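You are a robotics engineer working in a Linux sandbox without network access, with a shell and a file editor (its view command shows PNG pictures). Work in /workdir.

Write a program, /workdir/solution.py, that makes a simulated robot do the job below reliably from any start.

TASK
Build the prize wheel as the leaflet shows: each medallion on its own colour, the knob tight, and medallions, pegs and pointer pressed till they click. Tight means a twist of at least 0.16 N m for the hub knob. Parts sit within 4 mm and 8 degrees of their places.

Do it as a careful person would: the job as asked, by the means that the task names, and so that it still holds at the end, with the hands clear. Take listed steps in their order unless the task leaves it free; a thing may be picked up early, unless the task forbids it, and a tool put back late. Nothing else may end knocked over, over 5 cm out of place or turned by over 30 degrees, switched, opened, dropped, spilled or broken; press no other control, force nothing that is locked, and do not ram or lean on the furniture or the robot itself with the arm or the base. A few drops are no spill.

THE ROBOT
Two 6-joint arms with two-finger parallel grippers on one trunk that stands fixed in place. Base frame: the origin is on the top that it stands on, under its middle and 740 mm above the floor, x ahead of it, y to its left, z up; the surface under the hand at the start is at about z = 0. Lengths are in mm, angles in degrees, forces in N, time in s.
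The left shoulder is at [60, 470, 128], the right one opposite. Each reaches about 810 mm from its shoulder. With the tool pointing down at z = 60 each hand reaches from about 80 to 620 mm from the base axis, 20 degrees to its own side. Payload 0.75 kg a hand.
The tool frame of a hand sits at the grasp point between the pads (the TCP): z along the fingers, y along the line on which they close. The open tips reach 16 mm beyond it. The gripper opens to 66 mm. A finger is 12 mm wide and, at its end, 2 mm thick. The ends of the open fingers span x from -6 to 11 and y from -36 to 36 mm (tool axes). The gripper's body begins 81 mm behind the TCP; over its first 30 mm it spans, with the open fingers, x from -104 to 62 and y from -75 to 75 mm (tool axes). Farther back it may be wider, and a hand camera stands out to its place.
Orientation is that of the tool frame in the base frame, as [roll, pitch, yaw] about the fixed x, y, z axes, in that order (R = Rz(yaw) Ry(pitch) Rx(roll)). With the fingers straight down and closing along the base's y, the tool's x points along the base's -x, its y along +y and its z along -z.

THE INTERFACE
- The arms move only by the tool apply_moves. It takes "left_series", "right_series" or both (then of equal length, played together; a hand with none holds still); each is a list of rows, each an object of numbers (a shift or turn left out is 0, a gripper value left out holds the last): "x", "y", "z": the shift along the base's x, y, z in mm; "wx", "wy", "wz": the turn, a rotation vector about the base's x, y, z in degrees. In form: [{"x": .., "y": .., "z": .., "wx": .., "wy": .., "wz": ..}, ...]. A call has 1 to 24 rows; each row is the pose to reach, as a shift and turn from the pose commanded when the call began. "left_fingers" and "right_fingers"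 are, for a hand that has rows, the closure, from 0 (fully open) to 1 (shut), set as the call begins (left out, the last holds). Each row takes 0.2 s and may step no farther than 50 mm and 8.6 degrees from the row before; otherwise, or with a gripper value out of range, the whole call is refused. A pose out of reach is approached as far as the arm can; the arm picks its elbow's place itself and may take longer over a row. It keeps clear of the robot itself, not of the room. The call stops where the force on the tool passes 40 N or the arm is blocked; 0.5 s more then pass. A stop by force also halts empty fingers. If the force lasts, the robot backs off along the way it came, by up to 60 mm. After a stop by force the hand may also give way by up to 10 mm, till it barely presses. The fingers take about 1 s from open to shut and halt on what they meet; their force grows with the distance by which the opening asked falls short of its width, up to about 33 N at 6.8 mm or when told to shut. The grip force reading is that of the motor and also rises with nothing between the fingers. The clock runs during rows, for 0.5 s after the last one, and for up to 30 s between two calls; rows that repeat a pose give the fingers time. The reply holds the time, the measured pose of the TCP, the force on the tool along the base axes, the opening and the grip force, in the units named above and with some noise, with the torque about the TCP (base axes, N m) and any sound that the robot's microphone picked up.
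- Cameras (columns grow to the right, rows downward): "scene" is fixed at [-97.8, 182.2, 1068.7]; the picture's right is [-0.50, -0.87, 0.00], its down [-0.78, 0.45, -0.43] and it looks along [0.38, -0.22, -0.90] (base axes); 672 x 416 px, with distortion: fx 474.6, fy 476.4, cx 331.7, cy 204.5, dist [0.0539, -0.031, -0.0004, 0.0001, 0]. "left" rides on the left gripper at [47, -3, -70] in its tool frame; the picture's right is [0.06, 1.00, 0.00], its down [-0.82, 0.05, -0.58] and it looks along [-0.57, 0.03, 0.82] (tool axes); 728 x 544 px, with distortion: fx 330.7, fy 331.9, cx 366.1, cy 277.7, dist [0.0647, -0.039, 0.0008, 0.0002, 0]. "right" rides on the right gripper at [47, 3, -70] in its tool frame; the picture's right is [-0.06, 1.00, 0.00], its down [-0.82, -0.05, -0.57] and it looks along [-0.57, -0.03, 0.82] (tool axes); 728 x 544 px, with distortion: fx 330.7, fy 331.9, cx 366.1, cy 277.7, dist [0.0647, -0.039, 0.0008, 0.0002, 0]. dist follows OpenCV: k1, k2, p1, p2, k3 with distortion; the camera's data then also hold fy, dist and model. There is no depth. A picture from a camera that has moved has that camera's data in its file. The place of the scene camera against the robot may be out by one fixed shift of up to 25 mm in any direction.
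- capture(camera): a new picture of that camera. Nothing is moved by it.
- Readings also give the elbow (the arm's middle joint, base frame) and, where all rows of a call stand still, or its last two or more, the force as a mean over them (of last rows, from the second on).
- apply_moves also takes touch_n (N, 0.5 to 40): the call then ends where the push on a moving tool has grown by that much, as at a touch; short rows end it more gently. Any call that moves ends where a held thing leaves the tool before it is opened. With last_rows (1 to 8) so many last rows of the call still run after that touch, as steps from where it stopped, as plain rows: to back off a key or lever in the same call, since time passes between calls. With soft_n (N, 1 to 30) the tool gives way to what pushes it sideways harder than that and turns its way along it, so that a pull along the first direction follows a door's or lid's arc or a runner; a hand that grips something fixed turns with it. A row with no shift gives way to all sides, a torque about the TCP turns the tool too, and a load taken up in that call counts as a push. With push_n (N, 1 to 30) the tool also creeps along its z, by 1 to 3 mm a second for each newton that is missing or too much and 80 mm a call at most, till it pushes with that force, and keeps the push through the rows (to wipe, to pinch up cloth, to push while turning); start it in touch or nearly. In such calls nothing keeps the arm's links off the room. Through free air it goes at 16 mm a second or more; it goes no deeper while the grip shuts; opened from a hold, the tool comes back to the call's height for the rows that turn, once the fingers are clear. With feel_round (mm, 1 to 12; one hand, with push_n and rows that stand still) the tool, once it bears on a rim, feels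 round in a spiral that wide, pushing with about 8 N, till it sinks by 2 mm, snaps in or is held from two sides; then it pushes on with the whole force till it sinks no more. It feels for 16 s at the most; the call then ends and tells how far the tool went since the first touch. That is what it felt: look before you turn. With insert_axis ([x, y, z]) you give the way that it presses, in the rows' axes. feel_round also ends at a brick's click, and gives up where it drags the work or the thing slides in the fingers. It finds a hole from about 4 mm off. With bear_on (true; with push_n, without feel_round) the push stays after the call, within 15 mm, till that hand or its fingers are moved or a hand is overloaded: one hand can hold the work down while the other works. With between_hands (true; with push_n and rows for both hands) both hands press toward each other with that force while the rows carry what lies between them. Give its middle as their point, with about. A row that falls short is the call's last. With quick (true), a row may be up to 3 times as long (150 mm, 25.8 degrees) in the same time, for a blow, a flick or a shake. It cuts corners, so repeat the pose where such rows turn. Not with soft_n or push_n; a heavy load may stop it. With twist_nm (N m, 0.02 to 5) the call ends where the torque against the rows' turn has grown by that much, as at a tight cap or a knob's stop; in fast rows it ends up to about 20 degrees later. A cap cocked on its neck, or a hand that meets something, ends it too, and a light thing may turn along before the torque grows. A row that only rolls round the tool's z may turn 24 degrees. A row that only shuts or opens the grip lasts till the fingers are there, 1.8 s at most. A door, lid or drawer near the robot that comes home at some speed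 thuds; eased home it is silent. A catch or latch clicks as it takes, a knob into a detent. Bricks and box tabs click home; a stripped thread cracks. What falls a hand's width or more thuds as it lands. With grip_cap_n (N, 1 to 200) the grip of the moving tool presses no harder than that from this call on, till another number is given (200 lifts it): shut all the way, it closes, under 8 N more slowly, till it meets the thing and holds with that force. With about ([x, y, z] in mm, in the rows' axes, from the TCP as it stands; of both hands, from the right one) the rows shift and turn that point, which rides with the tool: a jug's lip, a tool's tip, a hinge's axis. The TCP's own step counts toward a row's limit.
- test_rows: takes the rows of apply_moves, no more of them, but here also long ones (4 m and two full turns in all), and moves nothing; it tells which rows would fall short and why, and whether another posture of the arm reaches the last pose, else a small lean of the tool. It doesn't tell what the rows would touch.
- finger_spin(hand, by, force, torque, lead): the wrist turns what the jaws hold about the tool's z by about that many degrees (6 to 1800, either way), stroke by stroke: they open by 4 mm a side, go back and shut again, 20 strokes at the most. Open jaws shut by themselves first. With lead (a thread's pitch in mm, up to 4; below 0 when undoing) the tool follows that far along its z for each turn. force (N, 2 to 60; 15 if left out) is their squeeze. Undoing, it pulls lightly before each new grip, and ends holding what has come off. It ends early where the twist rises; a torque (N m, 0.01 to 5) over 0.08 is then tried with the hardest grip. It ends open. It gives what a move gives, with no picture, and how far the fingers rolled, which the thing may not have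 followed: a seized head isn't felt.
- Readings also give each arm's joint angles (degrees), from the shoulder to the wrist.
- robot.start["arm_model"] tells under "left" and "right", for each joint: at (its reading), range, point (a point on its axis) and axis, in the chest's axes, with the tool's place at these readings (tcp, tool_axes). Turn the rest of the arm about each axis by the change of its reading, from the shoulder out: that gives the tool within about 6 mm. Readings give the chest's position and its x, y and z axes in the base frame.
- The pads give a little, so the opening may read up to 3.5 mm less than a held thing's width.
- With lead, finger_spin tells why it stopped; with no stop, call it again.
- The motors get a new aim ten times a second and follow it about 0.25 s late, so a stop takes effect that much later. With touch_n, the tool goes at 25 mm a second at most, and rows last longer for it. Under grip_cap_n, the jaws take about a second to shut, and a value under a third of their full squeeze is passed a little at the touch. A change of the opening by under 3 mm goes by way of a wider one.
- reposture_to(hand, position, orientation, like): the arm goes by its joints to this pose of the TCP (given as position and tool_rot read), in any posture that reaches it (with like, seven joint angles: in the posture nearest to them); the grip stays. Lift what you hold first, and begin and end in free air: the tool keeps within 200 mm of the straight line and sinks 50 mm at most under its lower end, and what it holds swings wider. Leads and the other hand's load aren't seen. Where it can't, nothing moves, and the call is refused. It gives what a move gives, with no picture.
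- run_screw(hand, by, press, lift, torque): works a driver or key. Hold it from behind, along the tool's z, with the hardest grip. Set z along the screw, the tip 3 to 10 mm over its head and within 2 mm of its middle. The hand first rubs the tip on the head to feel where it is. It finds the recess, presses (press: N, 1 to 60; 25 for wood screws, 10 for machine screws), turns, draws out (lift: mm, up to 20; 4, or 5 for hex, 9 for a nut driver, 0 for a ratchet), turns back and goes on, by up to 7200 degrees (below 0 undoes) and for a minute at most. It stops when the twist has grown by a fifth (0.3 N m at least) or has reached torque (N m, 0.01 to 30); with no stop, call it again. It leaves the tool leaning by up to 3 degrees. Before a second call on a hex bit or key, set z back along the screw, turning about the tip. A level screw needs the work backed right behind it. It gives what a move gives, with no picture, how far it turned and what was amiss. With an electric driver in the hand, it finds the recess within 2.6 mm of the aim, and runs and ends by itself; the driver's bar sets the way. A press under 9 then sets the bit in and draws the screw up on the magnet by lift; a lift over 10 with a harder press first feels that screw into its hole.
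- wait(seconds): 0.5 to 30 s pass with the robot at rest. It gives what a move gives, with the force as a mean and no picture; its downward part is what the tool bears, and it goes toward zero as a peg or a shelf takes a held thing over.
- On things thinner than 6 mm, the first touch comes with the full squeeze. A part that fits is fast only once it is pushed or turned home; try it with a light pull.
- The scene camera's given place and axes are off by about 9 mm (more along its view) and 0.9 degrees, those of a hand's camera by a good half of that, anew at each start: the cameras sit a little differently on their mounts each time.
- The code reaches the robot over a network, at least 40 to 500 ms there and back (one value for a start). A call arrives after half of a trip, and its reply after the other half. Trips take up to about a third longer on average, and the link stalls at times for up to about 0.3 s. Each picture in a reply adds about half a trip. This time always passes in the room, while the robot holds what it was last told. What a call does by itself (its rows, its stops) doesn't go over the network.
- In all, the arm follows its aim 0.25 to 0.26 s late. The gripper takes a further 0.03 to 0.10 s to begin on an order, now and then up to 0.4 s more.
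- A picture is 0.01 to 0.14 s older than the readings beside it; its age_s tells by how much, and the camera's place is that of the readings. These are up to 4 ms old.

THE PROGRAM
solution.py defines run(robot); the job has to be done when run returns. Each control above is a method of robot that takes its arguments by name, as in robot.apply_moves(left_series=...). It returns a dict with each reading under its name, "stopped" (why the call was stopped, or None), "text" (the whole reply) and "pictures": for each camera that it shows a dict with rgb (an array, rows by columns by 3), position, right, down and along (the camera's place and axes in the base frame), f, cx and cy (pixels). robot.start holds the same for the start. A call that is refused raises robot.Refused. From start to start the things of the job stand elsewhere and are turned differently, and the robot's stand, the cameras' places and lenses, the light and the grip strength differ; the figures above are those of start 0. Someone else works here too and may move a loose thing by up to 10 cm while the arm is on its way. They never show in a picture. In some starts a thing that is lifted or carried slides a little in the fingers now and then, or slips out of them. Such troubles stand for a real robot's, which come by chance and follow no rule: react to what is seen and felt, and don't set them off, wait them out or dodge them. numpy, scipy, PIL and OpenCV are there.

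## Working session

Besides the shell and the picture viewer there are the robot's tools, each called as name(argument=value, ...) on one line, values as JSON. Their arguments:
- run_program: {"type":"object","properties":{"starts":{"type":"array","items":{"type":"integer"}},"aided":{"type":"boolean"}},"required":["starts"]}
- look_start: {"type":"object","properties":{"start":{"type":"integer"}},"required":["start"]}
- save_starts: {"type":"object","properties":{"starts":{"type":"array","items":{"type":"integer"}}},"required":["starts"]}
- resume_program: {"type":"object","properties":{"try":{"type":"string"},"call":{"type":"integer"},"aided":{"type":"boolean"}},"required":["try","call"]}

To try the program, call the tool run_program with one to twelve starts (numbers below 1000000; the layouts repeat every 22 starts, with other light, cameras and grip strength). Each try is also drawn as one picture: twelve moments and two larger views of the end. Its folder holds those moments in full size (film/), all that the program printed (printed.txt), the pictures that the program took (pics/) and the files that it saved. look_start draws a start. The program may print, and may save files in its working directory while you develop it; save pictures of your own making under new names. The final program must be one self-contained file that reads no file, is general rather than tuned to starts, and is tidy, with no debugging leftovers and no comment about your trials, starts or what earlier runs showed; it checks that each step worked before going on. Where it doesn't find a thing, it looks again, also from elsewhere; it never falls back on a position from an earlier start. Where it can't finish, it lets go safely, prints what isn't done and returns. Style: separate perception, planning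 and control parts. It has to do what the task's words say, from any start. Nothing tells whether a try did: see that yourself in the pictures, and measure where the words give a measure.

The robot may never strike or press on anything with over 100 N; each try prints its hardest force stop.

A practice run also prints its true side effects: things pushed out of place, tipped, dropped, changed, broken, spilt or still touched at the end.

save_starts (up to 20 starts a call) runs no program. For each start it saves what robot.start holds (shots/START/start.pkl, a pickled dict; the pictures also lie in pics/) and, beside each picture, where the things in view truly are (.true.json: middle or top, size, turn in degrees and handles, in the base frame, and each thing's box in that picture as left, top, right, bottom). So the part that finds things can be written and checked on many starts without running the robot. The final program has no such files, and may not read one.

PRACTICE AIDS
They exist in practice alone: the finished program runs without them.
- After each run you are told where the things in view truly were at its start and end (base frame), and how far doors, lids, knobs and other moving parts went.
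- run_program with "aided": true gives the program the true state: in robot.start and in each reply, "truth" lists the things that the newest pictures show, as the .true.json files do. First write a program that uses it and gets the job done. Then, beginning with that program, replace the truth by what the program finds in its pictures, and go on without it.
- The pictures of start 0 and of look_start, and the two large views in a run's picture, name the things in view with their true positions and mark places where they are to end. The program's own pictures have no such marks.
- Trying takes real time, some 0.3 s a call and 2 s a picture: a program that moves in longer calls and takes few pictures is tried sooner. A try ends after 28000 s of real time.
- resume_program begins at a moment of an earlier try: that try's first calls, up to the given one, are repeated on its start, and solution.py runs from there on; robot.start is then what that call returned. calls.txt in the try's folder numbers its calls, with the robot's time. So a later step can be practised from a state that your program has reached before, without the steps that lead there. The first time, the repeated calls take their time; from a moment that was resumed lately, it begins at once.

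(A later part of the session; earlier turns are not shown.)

View /workdir/out/a.png

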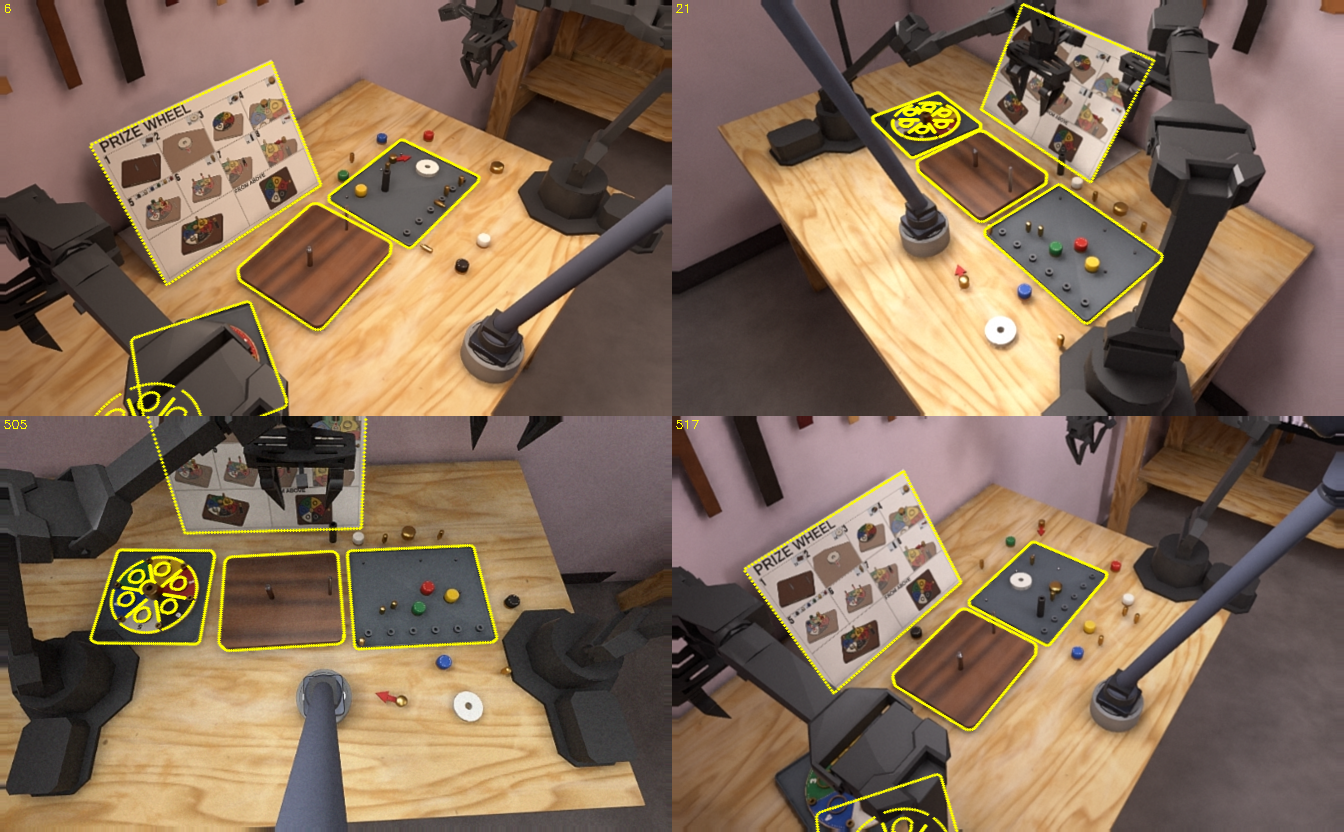

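```bash
cd /workdir; ls; wc -l src/*; cat src/a_geometry.py src/b_kinematics.py src/c_shapes.py
```

```text
dev
out
pics
runs
shots
solution.py
src
start0
    98 src/a_geometry.py
    88 src/b_kinematics.py
   258 src/c_shapes.py
   393 src/d_vision.py
   121 src/e_parts.py
   298 src/f_bench.py
   394 src/g_planning.py
   193 src/h_control.py
   522 src/i_job.py
  2365 total
import itertools
from dataclasses import dataclass, replace
from functools import cached_property, lru_cache

import cv2
import numpy as np
from scipy.linalg import block_diag
from scipy.ndimage import gaussian_filter, maximum_filter
from scipy.spatial.transform import Rotation

# =============================================================================================
# Geometry. Lengths are in mm, angles in degrees, poses are 4 x 4 matrices.
# =============================================================================================

UP = np.array([0.0, 0.0, 1.0])


def rot(vector):
    return cv2.Rodrigues(np.radians(np.array(vector, float)))[0]


def rotvec(matrix):
    return Rotation.from_matrix(matrix[:3, :3]).as_rotvec(degrees=True)


def pose(position=(0, 0, 0), axes=None):
    result = np.eye(4)
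    result[:3, 3] = position
    if axes is not None:
        result[:3, :3] = axes
    return result


def nudge(vector):
    """The pose made of a shift (first three numbers) and a rotation vector (last three)."""
    return pose(vector[:3], rot(vector[3:]))


def inverse(frame):
    return pose(-frame[:3, :3].T @ frame[:3, 3], frame[:3, :3].T)


def carry(frame, points):
    return np.asarray(points, float) @ frame[:3, :3].T + frame[:3, 3]


def shifted(frame, shift):
    return pose(frame[:3, 3] + shift, frame[:3, :3])


def turned(frame, turn, about):
    """The frame after a turn (rotation vector) about a point, both in the parent's axes."""
    return pose(about, rot(turn)) @ pose(-np.asarray(about, float)) @ frame


def gap(goal, frame):
    """Shift and turn, in the parent's axes, that lead from the frame to the goal."""
    return np.r_[goal[:3, 3] - frame[:3, 3], rotvec(goal[:3, :3] @ frame[:3, :3].T)]


def length(vectors):
    return np.linalg.norm(vectors, axis=-1)


def unit(vectors):
    return vectors / (length(vectors)[..., None] + 1e-12)


def polar(radius, angle, z=0.0):
    return np.array([radius * np.cos(np.radians(angle)), radius * np.sin(np.radians(angle)), z])


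def heading(vector):
    return np.degrees(np.arctan2(vector[1], vector[0]))


def wrap(angle, period=360):
    return (angle + period / 2) % period - period / 2


def swing(source, target):
    """The shortest turn that takes one direction to another."""
    axis = np.cross(source, target)
    return unit(axis) * np.degrees(np.arctan2(length(axis), np.dot(source, target)))


def level(position, yaw=0.0):
    return pose(position, rot([0, 0, yaw]))


def spokes(count):
    angles = np.arange(count) * 2 * np.pi / count
    return np.c_[np.cos(angles), np.sin(angles), np.zeros(count)]


def lathe(*profile, at=(0, 0, 0)):
    """Corner points of a convex solid of revolution, given as (radius, height) pairs."""
    return np.vstack([spokes(32) * radius + UP * z for radius, z in profile]) + at


def offset(frame, other):
    """The nudge that leads from a frame to another."""
    relative = inverse(frame) @ other
    return np.r_[relative[:3, 3], rotvec(relative)]


def transfer(source, target):
    """The matrix that turns a small nudge of one frame into that of a frame fixed to it."""
    relative = inverse(target) @ source
    axes = relative[:3, :3]
    lever = np.radians(np.cross(relative[:3, 3], axes.T).T)
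    return np.block([[axes, lever], [np.zeros((3, 3)), axes]])


def grid(xs, ys, z=0.0):
    return np.stack(np.meshgrid(xs, ys, [z], indexing="ij"), -1).reshape(-1, 3)


def hand_axes(yaw, lean=0.0):
    """Tool axes with the fingers down, facing `yaw`, their tips leaning ahead by `lean`."""
    return rot([0, 0, yaw]) @ rot([0, 180 - lean, 0])


class Linkage:
    """Kinematics of one arm. Joint angles are signed alike for both arms."""

    MOVING = [0, 1, 3, 4, 5, 6]

    def __init__(self, model, chest):
        points = np.array(model["point"])[self.MOVING]
        axes = np.array(model["axis"])[self.MOVING]
        upper, fore, hand = points[2] - points[1], points[4] - points[2], model["tcp"] - points[4]
        self.shoulder = points[1] + chest
        self.upper, self.fore, self.hand = length(np.array([upper, fore, hand]))
        self.signs = np.sign([axes[0, 2], 1, 1, axes[3] @ fore, 1, axes[5] @ hand])
        self.crank = swing(UP, upper) @ axes[1] - model["at"][1]
        self.low, self.high = np.array(model["range"])[self.MOVING].T

    def chain(self, joints):
        """The tool's pose, a point on each joint's axis, and those axes."""
        waist = rot([0, 0, joints[0]])
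        elbow = self.shoulder + waist @ rot([0, joints[1] + self.crank, 0])[:, 2] * self.upper
        fore = waist @ rot([0, joints[1] + joints[2] - 90, 0]) @ rot([joints[3], 0, 0])
        wrist = elbow + fore[:, 0] * self.fore
        tool = fore @ rot([0, joints[4] + 90, 0]) @ rot([0, 0, joints[5]])
        points = np.array([self.shoulder, self.shoulder, elbow, wrist, wrist, wrist])
        axes = np.array([UP, waist[:, 1], waist[:, 1], fore[:, 0], fore[:, 1], tool[:, 2]])
        return pose(wrist + tool[:, 2] * self.hand, tool), points, axes

    def tool(self, joints):
        return self.chain(joints)[0]

    def jacobian(self, joints):
        """The nudge of the tool for one degree of each joint."""
        tool, points, axes = self.chain(joints)
        shifts = np.radians(np.cross(axes, tool[:3, 3] - points))
        return np.hstack([shifts @ tool[:3, :3], axes @ tool[:3, :3]]).T

    def burden(self, joints):
        """How much the arm's weight loads each joint; about 1 in a middling posture."""
        tool, points, axes = self.chain(joints)
        shares = np.array([[0, 0, 1], [.3, .5, .2], [0, .75, .25], [0, 0, 1], [0, 0, 1], [0, 0, 1]])
        centres = shares @ np.array([points[2], points[3], tool[:3, 3]])
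        return -np.cross(axes, centres - points)[:, 2] / 300

    def solve(self, tool, margin=0.0):
        """Joint angles for a tool pose, so far inside their ranges, or None."""
        wrist = tool[:3, 3] - tool[:3, 2] * self.hand - self.shoulder
        span = length(wrist)
        if not 60 < span < self.upper + self.fore - 1 - margin:
            return None
        inner = np.arccos((self.upper ** 2 + span ** 2 - self.fore ** 2) / (2 * self.upper * span))
        outer = np.arccos((self.fore ** 2 + span ** 2 - self.upper ** 2) / (2 * self.fore * span))
        upper, fore = np.degrees(np.arccos(wrist[2] / span) + np.array([-inner, outer]))
        rest = rot([0, 90 - fore, 0]) @ rot([0, 0, -heading(wrist)]) @ tool[:3, :3]
        twist, spin = heading([-rest[2, 2], rest[1, 2]]), heading([-rest[0, 0], rest[0, 1]])
        bend = np.degrees(np.arccos(np.clip(rest[0, 2], -1, 1)))
        joints = np.array([heading(wrist), upper - self.crank, fore - upper + self.crank,
                           twist, bend, spin])
        inside = np.all((joints > self.low + margin) & (joints < self.high - margin))
        return joints if inside else None

    def sharpen(self, joints, tool):
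        """Rough joint angles, mended so that they give the tool's pose."""
        jacobian, miss = self.jacobian(joints), offset(self.tool(joints), tool)
        return joints + np.linalg.solve(jacobian.T @ jacobian + np.eye(6) / 100, jacobian.T @ miss)


# =============================================================================================
# Shapes: what the kit's pieces and the robot's fingers look like.
# =============================================================================================

# For each colour its tone (see `tone`) less that of the table's wood, and how far it scatters.
TONES = {"wood": [(0, 0, -.02), (.07, .09, .11)], "grey": [(-.2, .37, -.21), (.07, .07, .1)],
         "brown": [(.11, .15, -.22), (.08, .08, .1)], "brass": [(.08, -.36, -.26), (.16, .22, .22)],
         "red": [(.9, .23, -.25), (.2, .12, .17)], "yellow": [(-.09, -.55, -.02), (.09, .27, .12)],
         "green": [(-.77, -.11, -.25), (.2, .12, .17)], "blue": [(-.54, .9, -.2), (.15, .15, .17)],
         "white": [(-.18, .31, .12), (.09, .08, .12)], "black": [(-.08, .25, -.52), (.09, .13, .15)]}
SHEEN = [(.14, .01, -.55), (.1, .11, .09)]  # of glossy black that mirrors the table
SECTORS = ["red", "yellow", "green", "blue", "white", "black"]

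WIDE_OPEN = 66.0
PAD, TIP = 3.3, 16.0  # tool x of the middle of the fingers, tool z of their ends
GRIP = np.array([PAD, 0, TIP - 5])  # the point of the tool at which parts are pinched
REST = np.array([0.0, -30, 112, 0, 98, 0])  # a folded posture with the hand high

AXLE_AT, POST_AT = pose([-20, 0, 22]), pose([102, 0, 22])  # on the base


def slab(half_x, half_y, corner, *heights):
    """Corner points of a plate with rounded corners."""
    arcs = spokes(32) @ rot([0, 0, 1e-3])
    ring = arcs * corner + np.sign(arcs) * [half_x - corner, half_y - corner, 0]
    return np.vstack([ring * [1, side, 1] + UP * z for z in heights for side in (1, -1)])


def silhouette(corners, eye, toward, count):
    """Points along the outline of a convex solid, with directions along it and out of it."""
    local = (corners - eye) @ rot(swing(UP, toward))
    flat = (local[:, :2] / local[:, 2:]).astype(np.float32)
    ring = corners[cv2.convexHull(flat, returnPoints=False)[:, 0]]
    sides = np.roll(ring, -1, 0) - ring
    ends = np.cumsum(length(sides))
    places = (np.arange(count) + 0.5) * ends[-1] / count
    index = np.searchsorted(ends, places)
    along = unit(sides)[index]
    points = (ring + sides)[index] + along * (places - ends[index])[:, None]
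    out = unit(np.cross(along, points - eye))
    return points, along, out * np.sign(np.sum(out * (points - corners.mean(0)), 1))[:, None]


@dataclass
class Block:
    """An obstacle: a box with rounded corners that stands on its frame."""
    frame: np.ndarray
    half_x: float
    half_y: float
    height: float
    corner: float = 0.0


def drum(at, radius, height):
    return Block(pose(at), radius, radius, height, radius)


@dataclass
class Edges:
    """Points on a shape's edges. Inside lies `paint`: colours, "darker", or None for any change."""
    points: np.ndarray
    along: np.ndarray
    out: np.ndarray
    width: np.ndarray = 3.0
    paint: np.ndarray = None


class Plate:
    """A flat thing that is darker than the table: the base or a tray."""

    def __init__(self, half_x, half_y, corner, floor, rim, colour, fittings=()):
        self.size, self.floor = np.array([half_x, half_y, rim]), floor
        self.corners = slab(half_x, half_y, corner, 1, rim)
        square = spokes(32) / np.abs(spokes(32)).max(1, keepdims=True)
        self.patches = [(square * (self.size + margin) + UP * rim * share, name)
                        for margin, share, name in [(-60, 1, colour), (-28, 1, colour),
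                                                    (-8, 1, colour), (10, .5, "wood"),
                                                    (22, .5, "wood")]]
        self.blocks = [Block(np.eye(4), half_x, half_y, floor, corner), *fittings]
        for side in (1, -1) if rim > floor else ():
            self.blocks += [Block(pose([side * (half_x - 2), 0, 0]), 3, half_y, rim + 1, 3),
                            Block(pose([0, side * (half_y - 2), 0]), half_x, 3, rim + 1, 3)]

    def edges(self, view, frame):
        outline = silhouette(self.corners, carry(inverse(frame), view.eye), UP, 200)
        return Edges(*outline, paint="darker")


class Leaflet:
    """The leaflet on its stand. Its frame lies at the middle of its foot; it leans back along x."""

    HALF_WIDTH, HEIGHT, LEAN = 210, 300, 30

    def __init__(self):
        self.slope = rot([0, self.LEAN - 90, 0])
        self.corners = grid((0, self.HEIGHT), (-self.HALF_WIDTH, self.HALF_WIDTH)) @ self.slope.T
        middle = pose(axes=self.slope) @ pose([self.HEIGHT / 2, 0, -150])
        self.blocks = [Block(middle, self.HEIGHT / 2, self.HALF_WIDTH, 150)]
        across = np.linspace(-1, 1, 15) * (self.HALF_WIDTH - 9)
        margins = np.vstack([grid([9, 20], across), grid(range(30, 300, 30), across[[0, -1]])])
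        around = np.vstack([grid([-10, -25], across), grid([5], across[[0, -1]] * 1.15)])
        self.patches = [(margins @ self.slope.T, "white"), (around, "wood")]

    def edges(self, view, frame):
        outline = silhouette(self.corners, carry(inverse(frame), view.eye), self.slope[:, 2], 200)
        return Edges(*outline, paint=view.colour(carry(frame, self.patches[0][0]))[None])


class Fingers:
    """The outline of both fingers as the hand's camera sees it, in the tool frame."""

    OUTLINE = np.array([[18.4, 150, -34], [18.4, 24.3, -34], [14.7, 15.7, -15], [8.67, 1.53, 16],
                        [8.67, 0, 16], [-1.27, -.05, 16], [-19.96, 5.14, -35.2], [-36.5, 9.8, -80],
                        [-36.5, 200, -80]])

    def __init__(self, opening):
        self.sides = [(self.OUTLINE + [0, opening / 2, 0]) * [1, side, 1] for side in (1, -1)]

    def edges(self, view, frame):
        rows = []
        for corners, side in zip(self.sides, (1, -1)):
            for first, count, out in ((2, 20, side), (4, 12, -side), (5, 20, -side)):
                run = corners[first + 1] - corners[first]
                rows += [(corners[first] + share * run, unit(run), (0, out, 0))
                         for share in np.linspace(.08, .92, count)]
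        return Edges(*np.array(rows).transpose(1, 0, 2))


class Kind:
    """A sort of small part: convex solids, each with its colour, that stand on the origin.

    It is held by its first solid, at the height `pinch`. Creases are circles that show on it:
    radius, height, and slope of the normal there."""

    def __init__(self, name, pinch, solids, creases=()):
        self.name, self.pinch, self.solids, self.creases = name, pinch, solids, creases
        self.corners = np.vstack([corners for corners, _ in solids])
        self.radius, _, self.height = solids[0][0].max(0)
        self.blocks = []
        for corners, _ in solids:
            half = np.ptp(corners, axis=0) / 2
            self.blocks.append(Block(pose(corners.min(0) + half * [1, 1, 0]), *half[:2],
                                     2 * half[2], half[:2].min()))

    def outlines(self, eye, spacing):
        """For each solid, the edge points that lie on the outline of the whole."""
        cones = [silhouette(corners, eye, unit(corners.mean(0) - eye),
                            int(2 * length(np.ptp(corners, axis=0)) / spacing) + 6)
                 for corners, _ in self.solids]
        for cone in cones:
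            rows = np.array(cone)
            for other in cones:
                if other is not cone:
                    rows = rows[:, np.max((rows[0] - eye) @ other[2].T, 1) > .05]
            yield rows

    def edges(self, view, frame):
        eye = carry(inverse(frame), view.eye)
        rows = list(self.outlines(eye, 1))
        for radius, z, slope in self.creases:
            out = spokes(int(6 * radius))
            points, (aside, upward, _) = out * radius + UP * z, polar(1, slope)
            shown = np.sum(unit(eye - points) * (out * aside + UP * upward), 1) > .25
            rows.append(np.array([points, np.cross(UP, out), out])[:, shown])
        return Edges(*np.hstack(rows))


class Wheel(Kind):
    """The wheel with its painted face, rings and sockets. Its x axis runs through the red sector.

    `fitted` gives the top and the radius of each part on it, which hides what lies behind."""

    RADIUS, FACE, PAINTED = 92.0, 8.8, 90.0
    RING_AT, RING_INNER, RING_OUTER, RING_TOP = 55.0, 14.0, 16.5, 14.8
    SOCKET_AT, SOCKET_OUTER, SOCKET_TOP = 82.0, 7.0, 17.0
    HUB, HUB_TOP = 17.0, 32.0

    def __init__(self, fitted=()):
        spots = [(28, 0), (33, 14), (33, -14), (48, 24), (48, -24), (62, 23), (62, -23),
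                 (73, 17), (73, -17), (81, 12), (81, -12), (83, 20), (83, -20)]
        self.patches = [(np.array([polar(r, 60 * k + a, self.FACE) for r, a in spots]), name)
                        for k, name in enumerate(SECTORS)]
        self.rings = [polar(self.RING_AT, 60 * k, self.RING_TOP) for k in range(6)]
        self.sockets = [polar(self.SOCKET_AT, 60 * k + 30, self.SOCKET_TOP) for k in range(6)]
        self.uprights = [(UP * (self.HUB_TOP - 3), 18)] + [(s - 2 * UP, 8.5) for s in self.sockets]
        self.uprights += fitted
        drums = [(self.HUB, UP * self.HUB_TOP), (self.RADIUS, UP * self.FACE)]
        drums += [(self.RING_OUTER, top) for top in self.rings]
        drums += [(self.SOCKET_OUTER, top) for top in self.sockets]
        super().__init__("wheel", 17, [(lathe((radius, -top[2]), (radius, 0), at=top), "brass")
                                       for radius, top in drums])

    def outlines(self, eye):
        def circle(centre, radius, count, outward, side, width):
            out = spokes(count)
            points = centre + out * radius
            shown = np.sum((eye - points) * out, 1) * side >= 0
            return np.c_[points, np.cross(UP, out), out * outward, np.full(count, width)][shown]

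        yield circle(UP * self.FACE, self.PAINTED, 120, 1, 0, 6)
        yield circle(UP * self.HUB_TOP, self.HUB - .5, 36, -1, -1, 4)
        for k, side in itertools.product(range(6), (1, -1)):
            along, out = polar(1, 30 + 60 * k), polar(side, 120 + 60 * k)
            yield np.array([np.r_[along * r + UP * self.FACE - out / 2, along, out, 4]
                            for r in np.linspace(22, 72, 14)])
        for ring in self.rings:
            yield circle(ring, self.RING_OUTER, 28, -1, -1, 2)
            yield circle(ring, self.RING_INNER, 28, 1, 1, 2)

    def edges(self, view, frame):
        eye = carry(inverse(frame), view.eye)
        rows = np.vstack(list(self.outlines(eye)))
        for top, radius in self.uprights:
            sight, apart = eye - rows[:, :3], top - rows[:, :3]
            limit = np.clip(apart[:, 2] / sight[:, 2], 0, 1)
            share = np.sum((apart * sight)[:, :2], 1) / np.sum(sight[:, :2] ** 2, 1)
            passing = length((apart - sight * np.clip(share, 0, limit)[:, None])[:, :2])
            rows = rows[(passing > radius) | (limit == 0)]
        inside = rows[:, :3] - rows[:, 6:9] - eye
        beneath = eye + inside * (self.FACE - eye[2]) / inside[:, 2:]
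        paints = np.array([view.colour(carry(frame, spots)) for spots, _ in self.patches])
        sector = np.round(heading(beneath.T) / 60).astype(int) % 6
        return Edges(rows[:, :3], rows[:, 3:6], rows[:, 6:9], rows[:, 9], paints[sector])


def flat(outline, height):
    return np.array([(x, y * side, z) for x, y in outline for side in (1, -1) for z in (0, height)])


BEARING = Kind("bearing", 7, [(lathe((26.5, 0), (27.2, 1), (27.2, 11), (26.5, 12)), "white")],
               [(6.6, 12, 90)])
KNOB = Kind("knob", 8, [(lathe((15.3, 0), (16.2, 1), (16.2, 14.5), (12, 17), (5, 18)), "brass")],
            [(16.2, 14.5, 0), (15.3, 0, -90), (4.3, 0, -90)])
MEDALLIONS = [Kind(name + " medallion", 15, [(lathe((13.05, 6.9), (13.05, 19.9), (12.1, 21)), name),
                                            (lathe((12.7, 0), (13.4, 1.2), (13.4, 6.9)), name)],
                   [(13.05, 6.9, 0), (12.1, 21, 45), (12.7, 0, -90)]) for name in SECTORS]
PEG = Kind("peg", 18, [(lathe((5.95, 8.7), (5.95, 26.7), (4.8, 30)), "brass"),
                      (lathe((1.6, 0), (2.7, 1.2), (2.7, 8.7)), "brass")], [(4.8, 30, 30)])
SPACER = Kind("spacer", 42, [(lathe((8.4, 0), (8.9, 1), (8.9, 57), (8.4, 58)), "black")],
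              [(4.4, 58, 90)])
POINTER = Kind("pointer", 12, [(lathe((10, 0), (10, 16.7), (5, 19)), "brass"),
                              (flat([(9, 4.9), (26.3, 4.9)], 4.2), "red"),
                              (flat([(26.3, 11.9), (50.2, 0)], 4.2), "red")], [(10, 16.7, 0)])
KINDS = [BEARING, KNOB, *MEDALLIONS, PEG, SPACER, POINTER]

AXLE = Kind("axle", 0, [(lathe((6, 0), (6, 41), (4, 43)), "grey"),
                        (lathe((4, 43), (4, 51), (3, 52)), "grey")])
POST = Kind("post", 0, [(lathe((4, 0), (4, 67), (2.5, 69)), "grey")])
SOCKET = Kind("socket", 0, [(lathe((7, 0), (7, 8)), "brass")], [(7, 8, 45), (3.7, 8, 90)])
WHEEL, LEAFLET = Wheel(), Leaflet()
BASE = Plate(125, 105, 16, 22, 21.5, "brown",
             [drum(AXLE_AT[:3, 3], 6, 52), drum(POST_AT[:3, 3], 4, 69)])
WHEEL_TRAY = Plate(109, 109, 8.5, 4, 12, "grey")
PARTS_TRAY = Plate(144, 114, 8.5, 4, 12, "grey",
                   [drum([x, -82, 0], 8, 12) for x in range(-115, 116, 46)]
                   + [drum([x, y, 0], 3, 9) for x, y in ((-110, 82), (16, 82), (94, 82), (87, 1))])
```

```bash
cd /workdir; cat src/d_vision.py
```

```text
# =============================================================================================
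# Perception, first part: pictures, and fitting shapes to them.
# =============================================================================================

def tone(rgb):
    """Redness, blueness and brightness, as logarithms, so that light and cast are offsets."""
    logs = np.log(np.asarray(rgb, np.float32) + 10)
    return logs @ np.array([[1, 0, .15], [-1, -1, .15], [0, 1, .15]], np.float32)


def sample(image, pixels, method=cv2.INTER_LINEAR):
    if not pixels.size:
        return np.zeros(pixels.shape[:-1] + image.shape[2:], image.dtype)
    places = np.clip(pixels, -9, 9999).astype(np.float32).reshape(-1, pixels.shape[-2], 2)
    return cv2.remap(image, places, None, method).reshape(pixels.shape[:-1] + image.shape[2:])


class View:
    """A picture freed of distortion, with the pose of its camera."""

    def __init__(self, picture):
        self.focal = np.array([picture["f"], picture.get("fy", picture["f"])])
        self.centre = np.array([picture["cx"], picture["cy"]])
        matrix = np.r_[np.c_[np.diag(self.focal), self.centre], [[0, 0, 1]]]
        rows, columns = picture["rgb"].shape[:2]
        u, v = cv2.initUndistortRectifyMap(matrix, np.array(picture.get("dist", np.zeros(5))),
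                                           None, matrix, (columns, rows), cv2.CV_32FC1)
        self.rgb = cv2.remap(picture["rgb"], u, v, cv2.INTER_CUBIC, None, cv2.BORDER_REPLICATE)
        self.clear = ((u > 2) & (v > 2) & (u < columns - 3) & (v < rows - 3)).astype(np.uint8)
        axes = np.array([picture["right"], picture["down"], picture["along"]]).T
        self.pose = pose(picture["position"], Rotation.from_matrix(axes).as_matrix())
        self.rig = self.joints = None

    @property
    def eye(self):
        return self.pose[:3, 3]

    def project(self, points, camera=None):
        local = carry(inverse(self.pose if camera is None else camera), points)
        return local[..., :2] / np.maximum(local[..., 2:], 1) * self.focal + self.centre

    def shows(self, pixels):
        inside = np.clip(pixels, 0, np.array(self.clear.shape[::-1]) - 1)
        u, v = np.moveaxis(np.round(inside).astype(int), -1, 0)
        return (self.clear[v, u] > 0) & np.all(inside == pixels, -1)

    def hide(self, outline, margin):
        corners = [np.clip(self.project(outline), -9000, 9000).astype(np.int32)]
        cv2.fillPoly(self.clear, corners, 0)
        cv2.polylines(self.clear, corners, True, 0, 2 * margin)

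    def colour(self, points):
        pixels = self.project(points)
        seen = sample(self.rgb, pixels)[self.shows(pixels)]
        return np.median(seen, 0) if len(seen) else np.zeros(3)

    @cached_property
    def wood(self):
        """The tone of the table, which serves as white balance."""
        tones = tone(self.rgb[::4, ::4][self.clear[::4, ::4] > 0])
        red, blue, bright = tones.T
        woody = tones[(red + blue < -.04) & (blue < -.15) & (red > 0) & (bright > 2)]
        return np.median(np.vstack([woody, np.tile([.22, -.36, 2.3], (100, 1))]), 0)

    @cached_property
    def labels(self):
        """For each pixel, 1 + the index of the nearest of TONES; 0 where nothing is seen."""
        tones = tone(cv2.blur(self.rgb, (3, 3))) - np.float32(self.wood)
        misfits = [np.square(tones - np.float32(known)) @ np.float32([1, 1, .5])
                   for known, _ in TONES.values()]
        return (np.argmin(misfits, 0) + 1).astype(np.uint8) * self.clear

    @cached_property
    def likeness(self):
        """For each colour, a picture of how surely the pixels have it, from 0 to 255."""
        tones, odds = tone(cv2.GaussianBlur(self.rgb, (3, 3), .7)) - np.float32(self.wood), []
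        for known, scatter in np.float32([*TONES.values(), SHEEN]):
            misfit = 1 + np.square(tones - known) @ (scatter ** -2 / 6)
            odds.append(1 / (np.square(np.square(misfit)) * scatter.prod()))
        odds.append(odds.pop() + odds.pop())
        rivals = sum(odds[:3]) + sum(odds[3:]) / 4
        return {name: np.uint8(255 * odd / (.75 * odd + rivals))
                for name, odd in list(zip(TONES, odds))[3:]}

    def across(self, points, along, out):
        """Pixels of edge points, outward normals there, and pixels per mm along those."""
        pixels = self.project(points)
        normals = unit(self.project(points + .1 * along) - pixels)[:, ::-1] * [1, -1]
        scale = 10 * np.sum((self.project(points + .1 * out) - pixels) * normals, 1)
        return pixels, normals * np.where(scale < 0, -1, 1)[:, None], np.abs(scale)


def agreement(view, shape, frame, nudges):
    """After each nudge of a shape, the share of its colour patches that a picture bears out."""
    points = np.vstack([spots for spots, _ in shape.patches])
    expected = [list(TONES).index(name) + 1 for spots, name in shape.patches for _ in spots]
    turns = Rotation.from_rotvec(nudges[:, 3:], degrees=True).as_matrix()
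    moved = points @ turns.transpose(0, 2, 1) + nudges[:, None, :3]
    found = sample(view.labels, view.project(carry(frame, moved)), cv2.INTER_NEAREST)
    return np.sum(found == expected, 1) / (np.sum(found > 0, 1) + 8)


def search(view, shape, frame, covariance):
    """The pose, within an uncertainty, at which a shape's colours agree best with a picture."""
    chance = np.random.default_rng(0)
    root, best = np.linalg.cholesky(covariance), np.zeros((1, 6))
    for count, spread in ((3000, 1.2), (800, .4), (600, .25), (600, .15), (600, .08), (600, .04)):
        tries = np.vstack([best, chance.choice(best, count) + chance.normal(0, spread, (count, 6))])
        scores = agreement(view, shape, frame, tries @ root.T) - .002 * np.sum(tries ** 2, 1)
        best = tries[np.argsort(-scores)[:20]]
    return frame @ nudge(root @ best[0]), scores.max()


def step(profiles, window):
    """At each place of each profile, the mean after it less the mean before it."""
    total = np.cumsum(profiles, 1)
    rows, places = np.ogrid[:profiles.shape[0], :profiles.shape[1]]
    window = np.reshape(window, (-1, 1))
    at = [total[rows, np.clip(places + shift, 0, profiles.shape[1] - 1)]
          for shift in (window, 0, -1, -1 - window)]
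    return ((at[0] - at[1] - at[2] + at[3]).T / window.T).T


def evidence(view, frame, edges, reach):
    """How much each half pixel across each edge point looks like that edge, from 0 to 1."""
    axes = frame[:3, :3].T
    pixels, normals, scale = view.across(carry(frame, edges.points), edges.along @ axes,
                                         edges.out @ axes)
    steps = np.arange(-2 * reach - 17, 2 * reach + 18) / 2
    places = pixels[:, None] + normals[:, None] * steps[:, None]
    beside = normals[:, None, ::-1] * [1, -1]
    profiles = np.mean([sample(view.rgb, places + beside * d) for d in (-1, 0, 1)], 0)
    wide = np.clip(scale * edges.width * 2, 3, 16).astype(int)
    if edges.paint is None:
        sharp = 200 * length(step(tone(profiles), 2))
        fitting = np.minimum(length(step(tone(profiles), 4)) / .2, 1)
    elif isinstance(edges.paint, str):
        sharp = np.maximum(step(profiles[..., :2].mean(-1), 2), 0)
        fitting = np.clip(step(np.log(profiles[..., :2].mean(-1) + 10), 4) / .35, 0, 1)
    else:
        sharp = length(step(profiles, 2))
        foreign = np.minimum(length(tone(profiles) - tone(edges.paint)[:, None]) / .3, 1)
        fitting = np.maximum(step(foreign, wide), 0)
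    strength = (fitting * sharp / (maximum_filter(sharp, (1, 7)) + 8)) ** 2
    hidden = maximum_filter(~view.shows(places), (1, 7))
    return pixels, normals, np.where(hidden, 0, strength)[:, 17:-17]


@dataclass
class Fit:
    """A fitted pose, what the picture alone tells about it, and how many edge points agree."""
    frame: np.ndarray
    information: np.ndarray
    matched: float
    share: float


def align(view, shape, guess, covariance, reaches, begin=None):
    """Draws a shape's edges to those in a picture, looking ever less far (pixels) for them."""
    frame, prior = guess if begin is None else begin, np.linalg.inv(covariance)
    for reach in reaches:
        edges = shape.edges(view, frame)
        pixels, normals, strength = evidence(view, frame, edges, reach)
        jacobian = np.array([np.sum((view.project(carry(frame @ nudge(d), edges.points)) - pixels)
                                    * normals, 1) * 100 for d in np.eye(6) / 100]).T
        steps, change = np.arange(-2 * reach, 2 * reach + 1) / 2, np.zeros(6)
        pull = prior @ offset(frame, guess)
        for spread in np.repeat([.6, .4, .28], 4) * reach:
            likely = strength * np.exp(-.5 * ((steps - (jacobian @ change)[:, None]) / spread) ** 2)
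            mass = likely.sum(1)
            trust, aim = mass / (mass + .3), likely @ steps / (mass + 1e-9)
            weighted = jacobian.T * trust / (1 + spread) ** 2
            change = np.linalg.solve(weighted @ jacobian + prior, weighted @ aim + pull)
        frame = frame @ nudge(change)
    return Fit(frame, weighted @ jacobian, trust.sum(), trust.sum() / (view.shows(pixels).sum() + 5))


def variances(*deviations):
    return np.diag(np.square(np.hstack(deviations)).astype(float))


def in_sight(view, shape, frame):
    """How many of a shape's edge points lie in a picture."""
    return view.shows(view.project(carry(frame, shape.edges(view, frame).points))).sum()


def recognise(view, shape, guess, covariance):
    """The fit of a large thing near a guess, found by its colours if need be; else None."""
    if in_sight(view, shape, guess) < 60:
        return None
    fits = [align(view, shape, guess, covariance, (8, 4, 3))]
    doubt = np.sqrt(np.trace(covariance[:3, :3]) + 3 * np.trace(covariance[3:, 3:]))
    if doubt > 5 or fits[0].share < .4:
        begin = search(view, shape, guess, covariance + variances(3, 3, 2, .5, .5, .5))[0]
        fits += [align(view, shape, guess, 4 * covariance, reaches, begin)
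                 for reaches in ((16, 8, 4, 3), (6, 4, 3))]
    fit = max(fits, key=lambda fit: fit.matched)
    if isinstance(shape, Wheel):  # its edges repeat with every sector; its colours don't
        turns = np.outer(range(6), [0, 0, 0, 0, 0, 60])
        best = np.argmax(agreement(view, shape, fit.frame, turns) + .15 * np.eye(6)[0])
        if best:
            fit = align(view, shape, fit.frame @ nudge(turns[best]), covariance, (4, 3))
    trace("sight", shape, guess, fit, doubt)  # DEV
    return fit if fit.share > .3 and fit.matched > 30 else None


@dataclass
class Estimate:
    """A pose, the covariance of a nudge of it, and the share of edges that last bore it out."""
    frame: np.ndarray
    covariance: np.ndarray
    share: float = 0.0

    def at(self, place):
        """The estimate of a frame that is fixed to this one."""
        lever = transfer(np.eye(4), place)
        return Estimate(self.frame @ place, lever @ self.covariance @ lever.T, self.share)

    def loosened(self, centre, *deviations):
        """With further doubt, given as a nudge of another frame."""
        lever = transfer(centre, self.frame)
        return replace(self, covariance=self.covariance + lever @ variances(*deviations) @ lever.T)

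    def updated(self, fit):
        information = np.linalg.inv(self.covariance) + fit.information
        return Estimate(fit.frame, np.linalg.inv(information), fit.share)

    def refined(self, view, shape, count=6):
        """With what a picture tells about a small shape, fitted from several first guesses."""
        root = np.linalg.cholesky(self.covariance)
        tries = np.vstack([np.zeros(6), np.random.default_rng(0).normal(0, 1, (count - 1, 6))])
        fits = [align(view, shape, self.frame, self.covariance, (7, 4, 3, 2),
                      self.frame @ nudge(root @ draw)) for draw in tries]
        return self.updated(max(fits, key=lambda fit: fit.matched - np.sum(
            np.linalg.solve(root, offset(self.frame, fit.frame)) ** 2) / 2))


# =============================================================================================
# Perception, second part: where the cameras and the large things truly are.
# =============================================================================================

WOBBLE = (.4, .4, .4, .1, .1, .1)  # how far a calibrated camera's pose errs from picture to picture


class SceneRig:
    """The fixed camera. Its unknowns are a nudge of its given pose."""

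    def __init__(self, view):
        self.given = view.pose
        self.values, self.deviations = np.zeros(6), np.array([15, 15, 20, .8, .8, .8])

    def camera(self, joints):
        return self.given @ nudge(self.values)

    def sensitivity(self, joints):
        return np.eye(6)


class HandRig:
    """An arm with its camera. Unknown are each joint's offset and give, and the camera's seat."""

    SAG = np.array([0, 1.02, .58, .5, .5, 0])  # degrees for each unit of burden

    def __init__(self, linkage, mount):
        self.linkage, self.given = linkage, mount
        self.values = np.zeros(18)
        self.deviations = np.array([2.5, 1, 1, 4, 2, 2.5,
                                    .01, .3, .3, .3, .3, .01,
                                    4, 4, 8, .5, .5, .5])

    @property
    def mount(self):
        return self.given @ nudge(self.values[12:])

    def error(self, joints):
        """The true joint angles less their readings."""
        return self.values[:6] + self.values[6:12] * self.linkage.burden(joints)

    def order(self, joints):
        """The joint angles to command so that the arm balances at the given true ones."""
        return joints - self.error(joints) - self.SAG * self.linkage.burden(joints)

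    def camera(self, joints):
        """The camera's pose at these readings; without readings, its pose on the tool."""
        if joints is None:
            return self.mount
        return self.linkage.tool(joints + self.error(joints)) @ self.mount

    def sensitivity(self, joints):
        """The nudge of the camera for a unit change of each unknown."""
        if joints is None:
            return np.eye(18)[12:]
        motion = transfer(np.eye(4), self.mount) @ self.linkage.jacobian(joints + self.values[:6])
        return np.hstack([motion, motion * self.linkage.burden(joints), np.eye(6)])


class Landmark:
    """A thing of known shape. Its unknowns are a nudge of a first guess at its pose."""

    def __init__(self, shape, guess, deviations):
        self.shape, self.guess = shape, guess
        self.values, self.deviations = np.zeros(6), np.array(deviations, float)

    @property
    def frame(self):
        return self.guess @ nudge(self.values)


class Calibration:
    """Finds the unknowns of rigs and landmarks that best explain all sightings."""

    def __init__(self):
        self.slots, self.sightings = {}, []
        self.covariance = np.zeros((0, 0))

    def add(self, unknown):
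        first = len(self.covariance)
        self.slots[unknown] = slice(first, first + len(unknown.values))
        self.covariance = block_diag(self.covariance, variances(unknown.deviations))
        return unknown

    def begin(self, view):
        """Finds the large things in the scene camera's picture, and returns them as landmarks."""
        self.add(view.rig)
        marks = []
        for shape, at, yaw, turn in ((BASE, (320, 50, 0), -90, 10),
                                     (PARTS_TRAY, (320, -250, 0), -90, 10),
                                     (WHEEL, (320, 330, 4), -90, 70), (WHEEL_TRAY, None, 0, 25),
                                     (LEAFLET, (500, 50, 0), 0, 5)):
            spread, at = (80, at) if at else (8, marks[-1].frame[:3, 3] * [1, 1, 0])
            frame, _ = search(view, shape, level(at, yaw), variances(spread, spread, .01, .01, .01, turn))
            marks.append(self.add(Landmark(shape, level([*frame[:2, 3], at[2]], heading(frame[:, 0])),
                                           [30, 30, .2, .03, .03, 6])))
            self.sight(view, marks[-1])
        return marks

    def predict(self, rig, joints, landmark):
        """The landmark's pose in the camera's frame, and its nudge for each unknown."""
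        relative = inverse(rig.camera(joints)) @ landmark.frame
        jacobian = np.zeros((6, len(self.covariance)))
        jacobian[:, self.slots[landmark]] = np.eye(6)
        jacobian[:, self.slots[rig]] = -transfer(np.eye(4), relative) @ rig.sensitivity(joints)
        return relative, jacobian

    def note(self, view, joints, landmark, fit, wobble):
        relative = inverse(view.pose) @ fit.frame
        information = np.linalg.solve(np.eye(6) + fit.information @ wobble, fit.information)
        self.sightings.append((view.rig, joints, landmark, relative, information))
        self.solve()
        view.pose = view.rig.camera(view.joints)

    def sight(self, view, landmark):
        """Looks for a landmark about where it should be, and learns from it if it is there."""
        relative, jacobian = self.predict(view.rig, view.joints, landmark)
        lever = transfer(np.eye(4), relative)
        wobble = lever @ variances(WOBBLE) @ lever.T
        covariance = jacobian @ self.covariance @ jacobian.T + 4 * wobble
        fit = recognise(view, landmark.shape, landmark.frame, covariance)
        if fit:
            self.note(view, view.joints, landmark, fit, wobble)
        return fit

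    def sight_fingers(self, view, opening):
        """Learns how the camera sits on the hand from the fingers in its picture."""
        rig = view.rig
        lever = transfer(rig.mount, np.eye(4))
        covariance = lever @ variances(1.5 * rig.deviations[12:]) @ lever.T
        guess = view.pose @ inverse(rig.given)
        fit = max((align(view, Fingers(opening), guess, covariance, (50, 24, 12, 6, 3),
                         shifted(guess, view.pose[:3, 2] * depth))
                   for depth in (-18, -9, 0, 9, 18)), key=lambda fit: fit.matched)
        trace("fingers", view, fit)  # DEV
        if fit.share > .55:
            tool = self.add(Landmark(None, np.eye(4), [.2, .2, .2, .1, .1, .1]))
            self.note(view, None, tool, fit, np.zeros((6, 6)))
        return fit.share > .55

    def solve(self):
        prior = np.hstack([unknown.deviations for unknown in self.slots]) ** -2.0
        for stage in range(4):
            normal = np.diag(prior)
            pull = -prior * np.hstack([unknown.values for unknown in self.slots])
            for rig, joints, landmark, seen, information in self.sightings:
                relative, jacobian = self.predict(rig, joints, landmark)
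                miss = offset(relative, seen)
                weight = 1 / (1 + miss @ information @ miss / 15) if stage else 1
                normal += weight * jacobian.T @ information @ jacobian
                pull += weight * jacobian.T @ information @ miss
            self.covariance = np.linalg.inv(normal)
            for unknown, slot in self.slots.items():
                unknown.values = unknown.values + self.covariance[slot] @ pull
```

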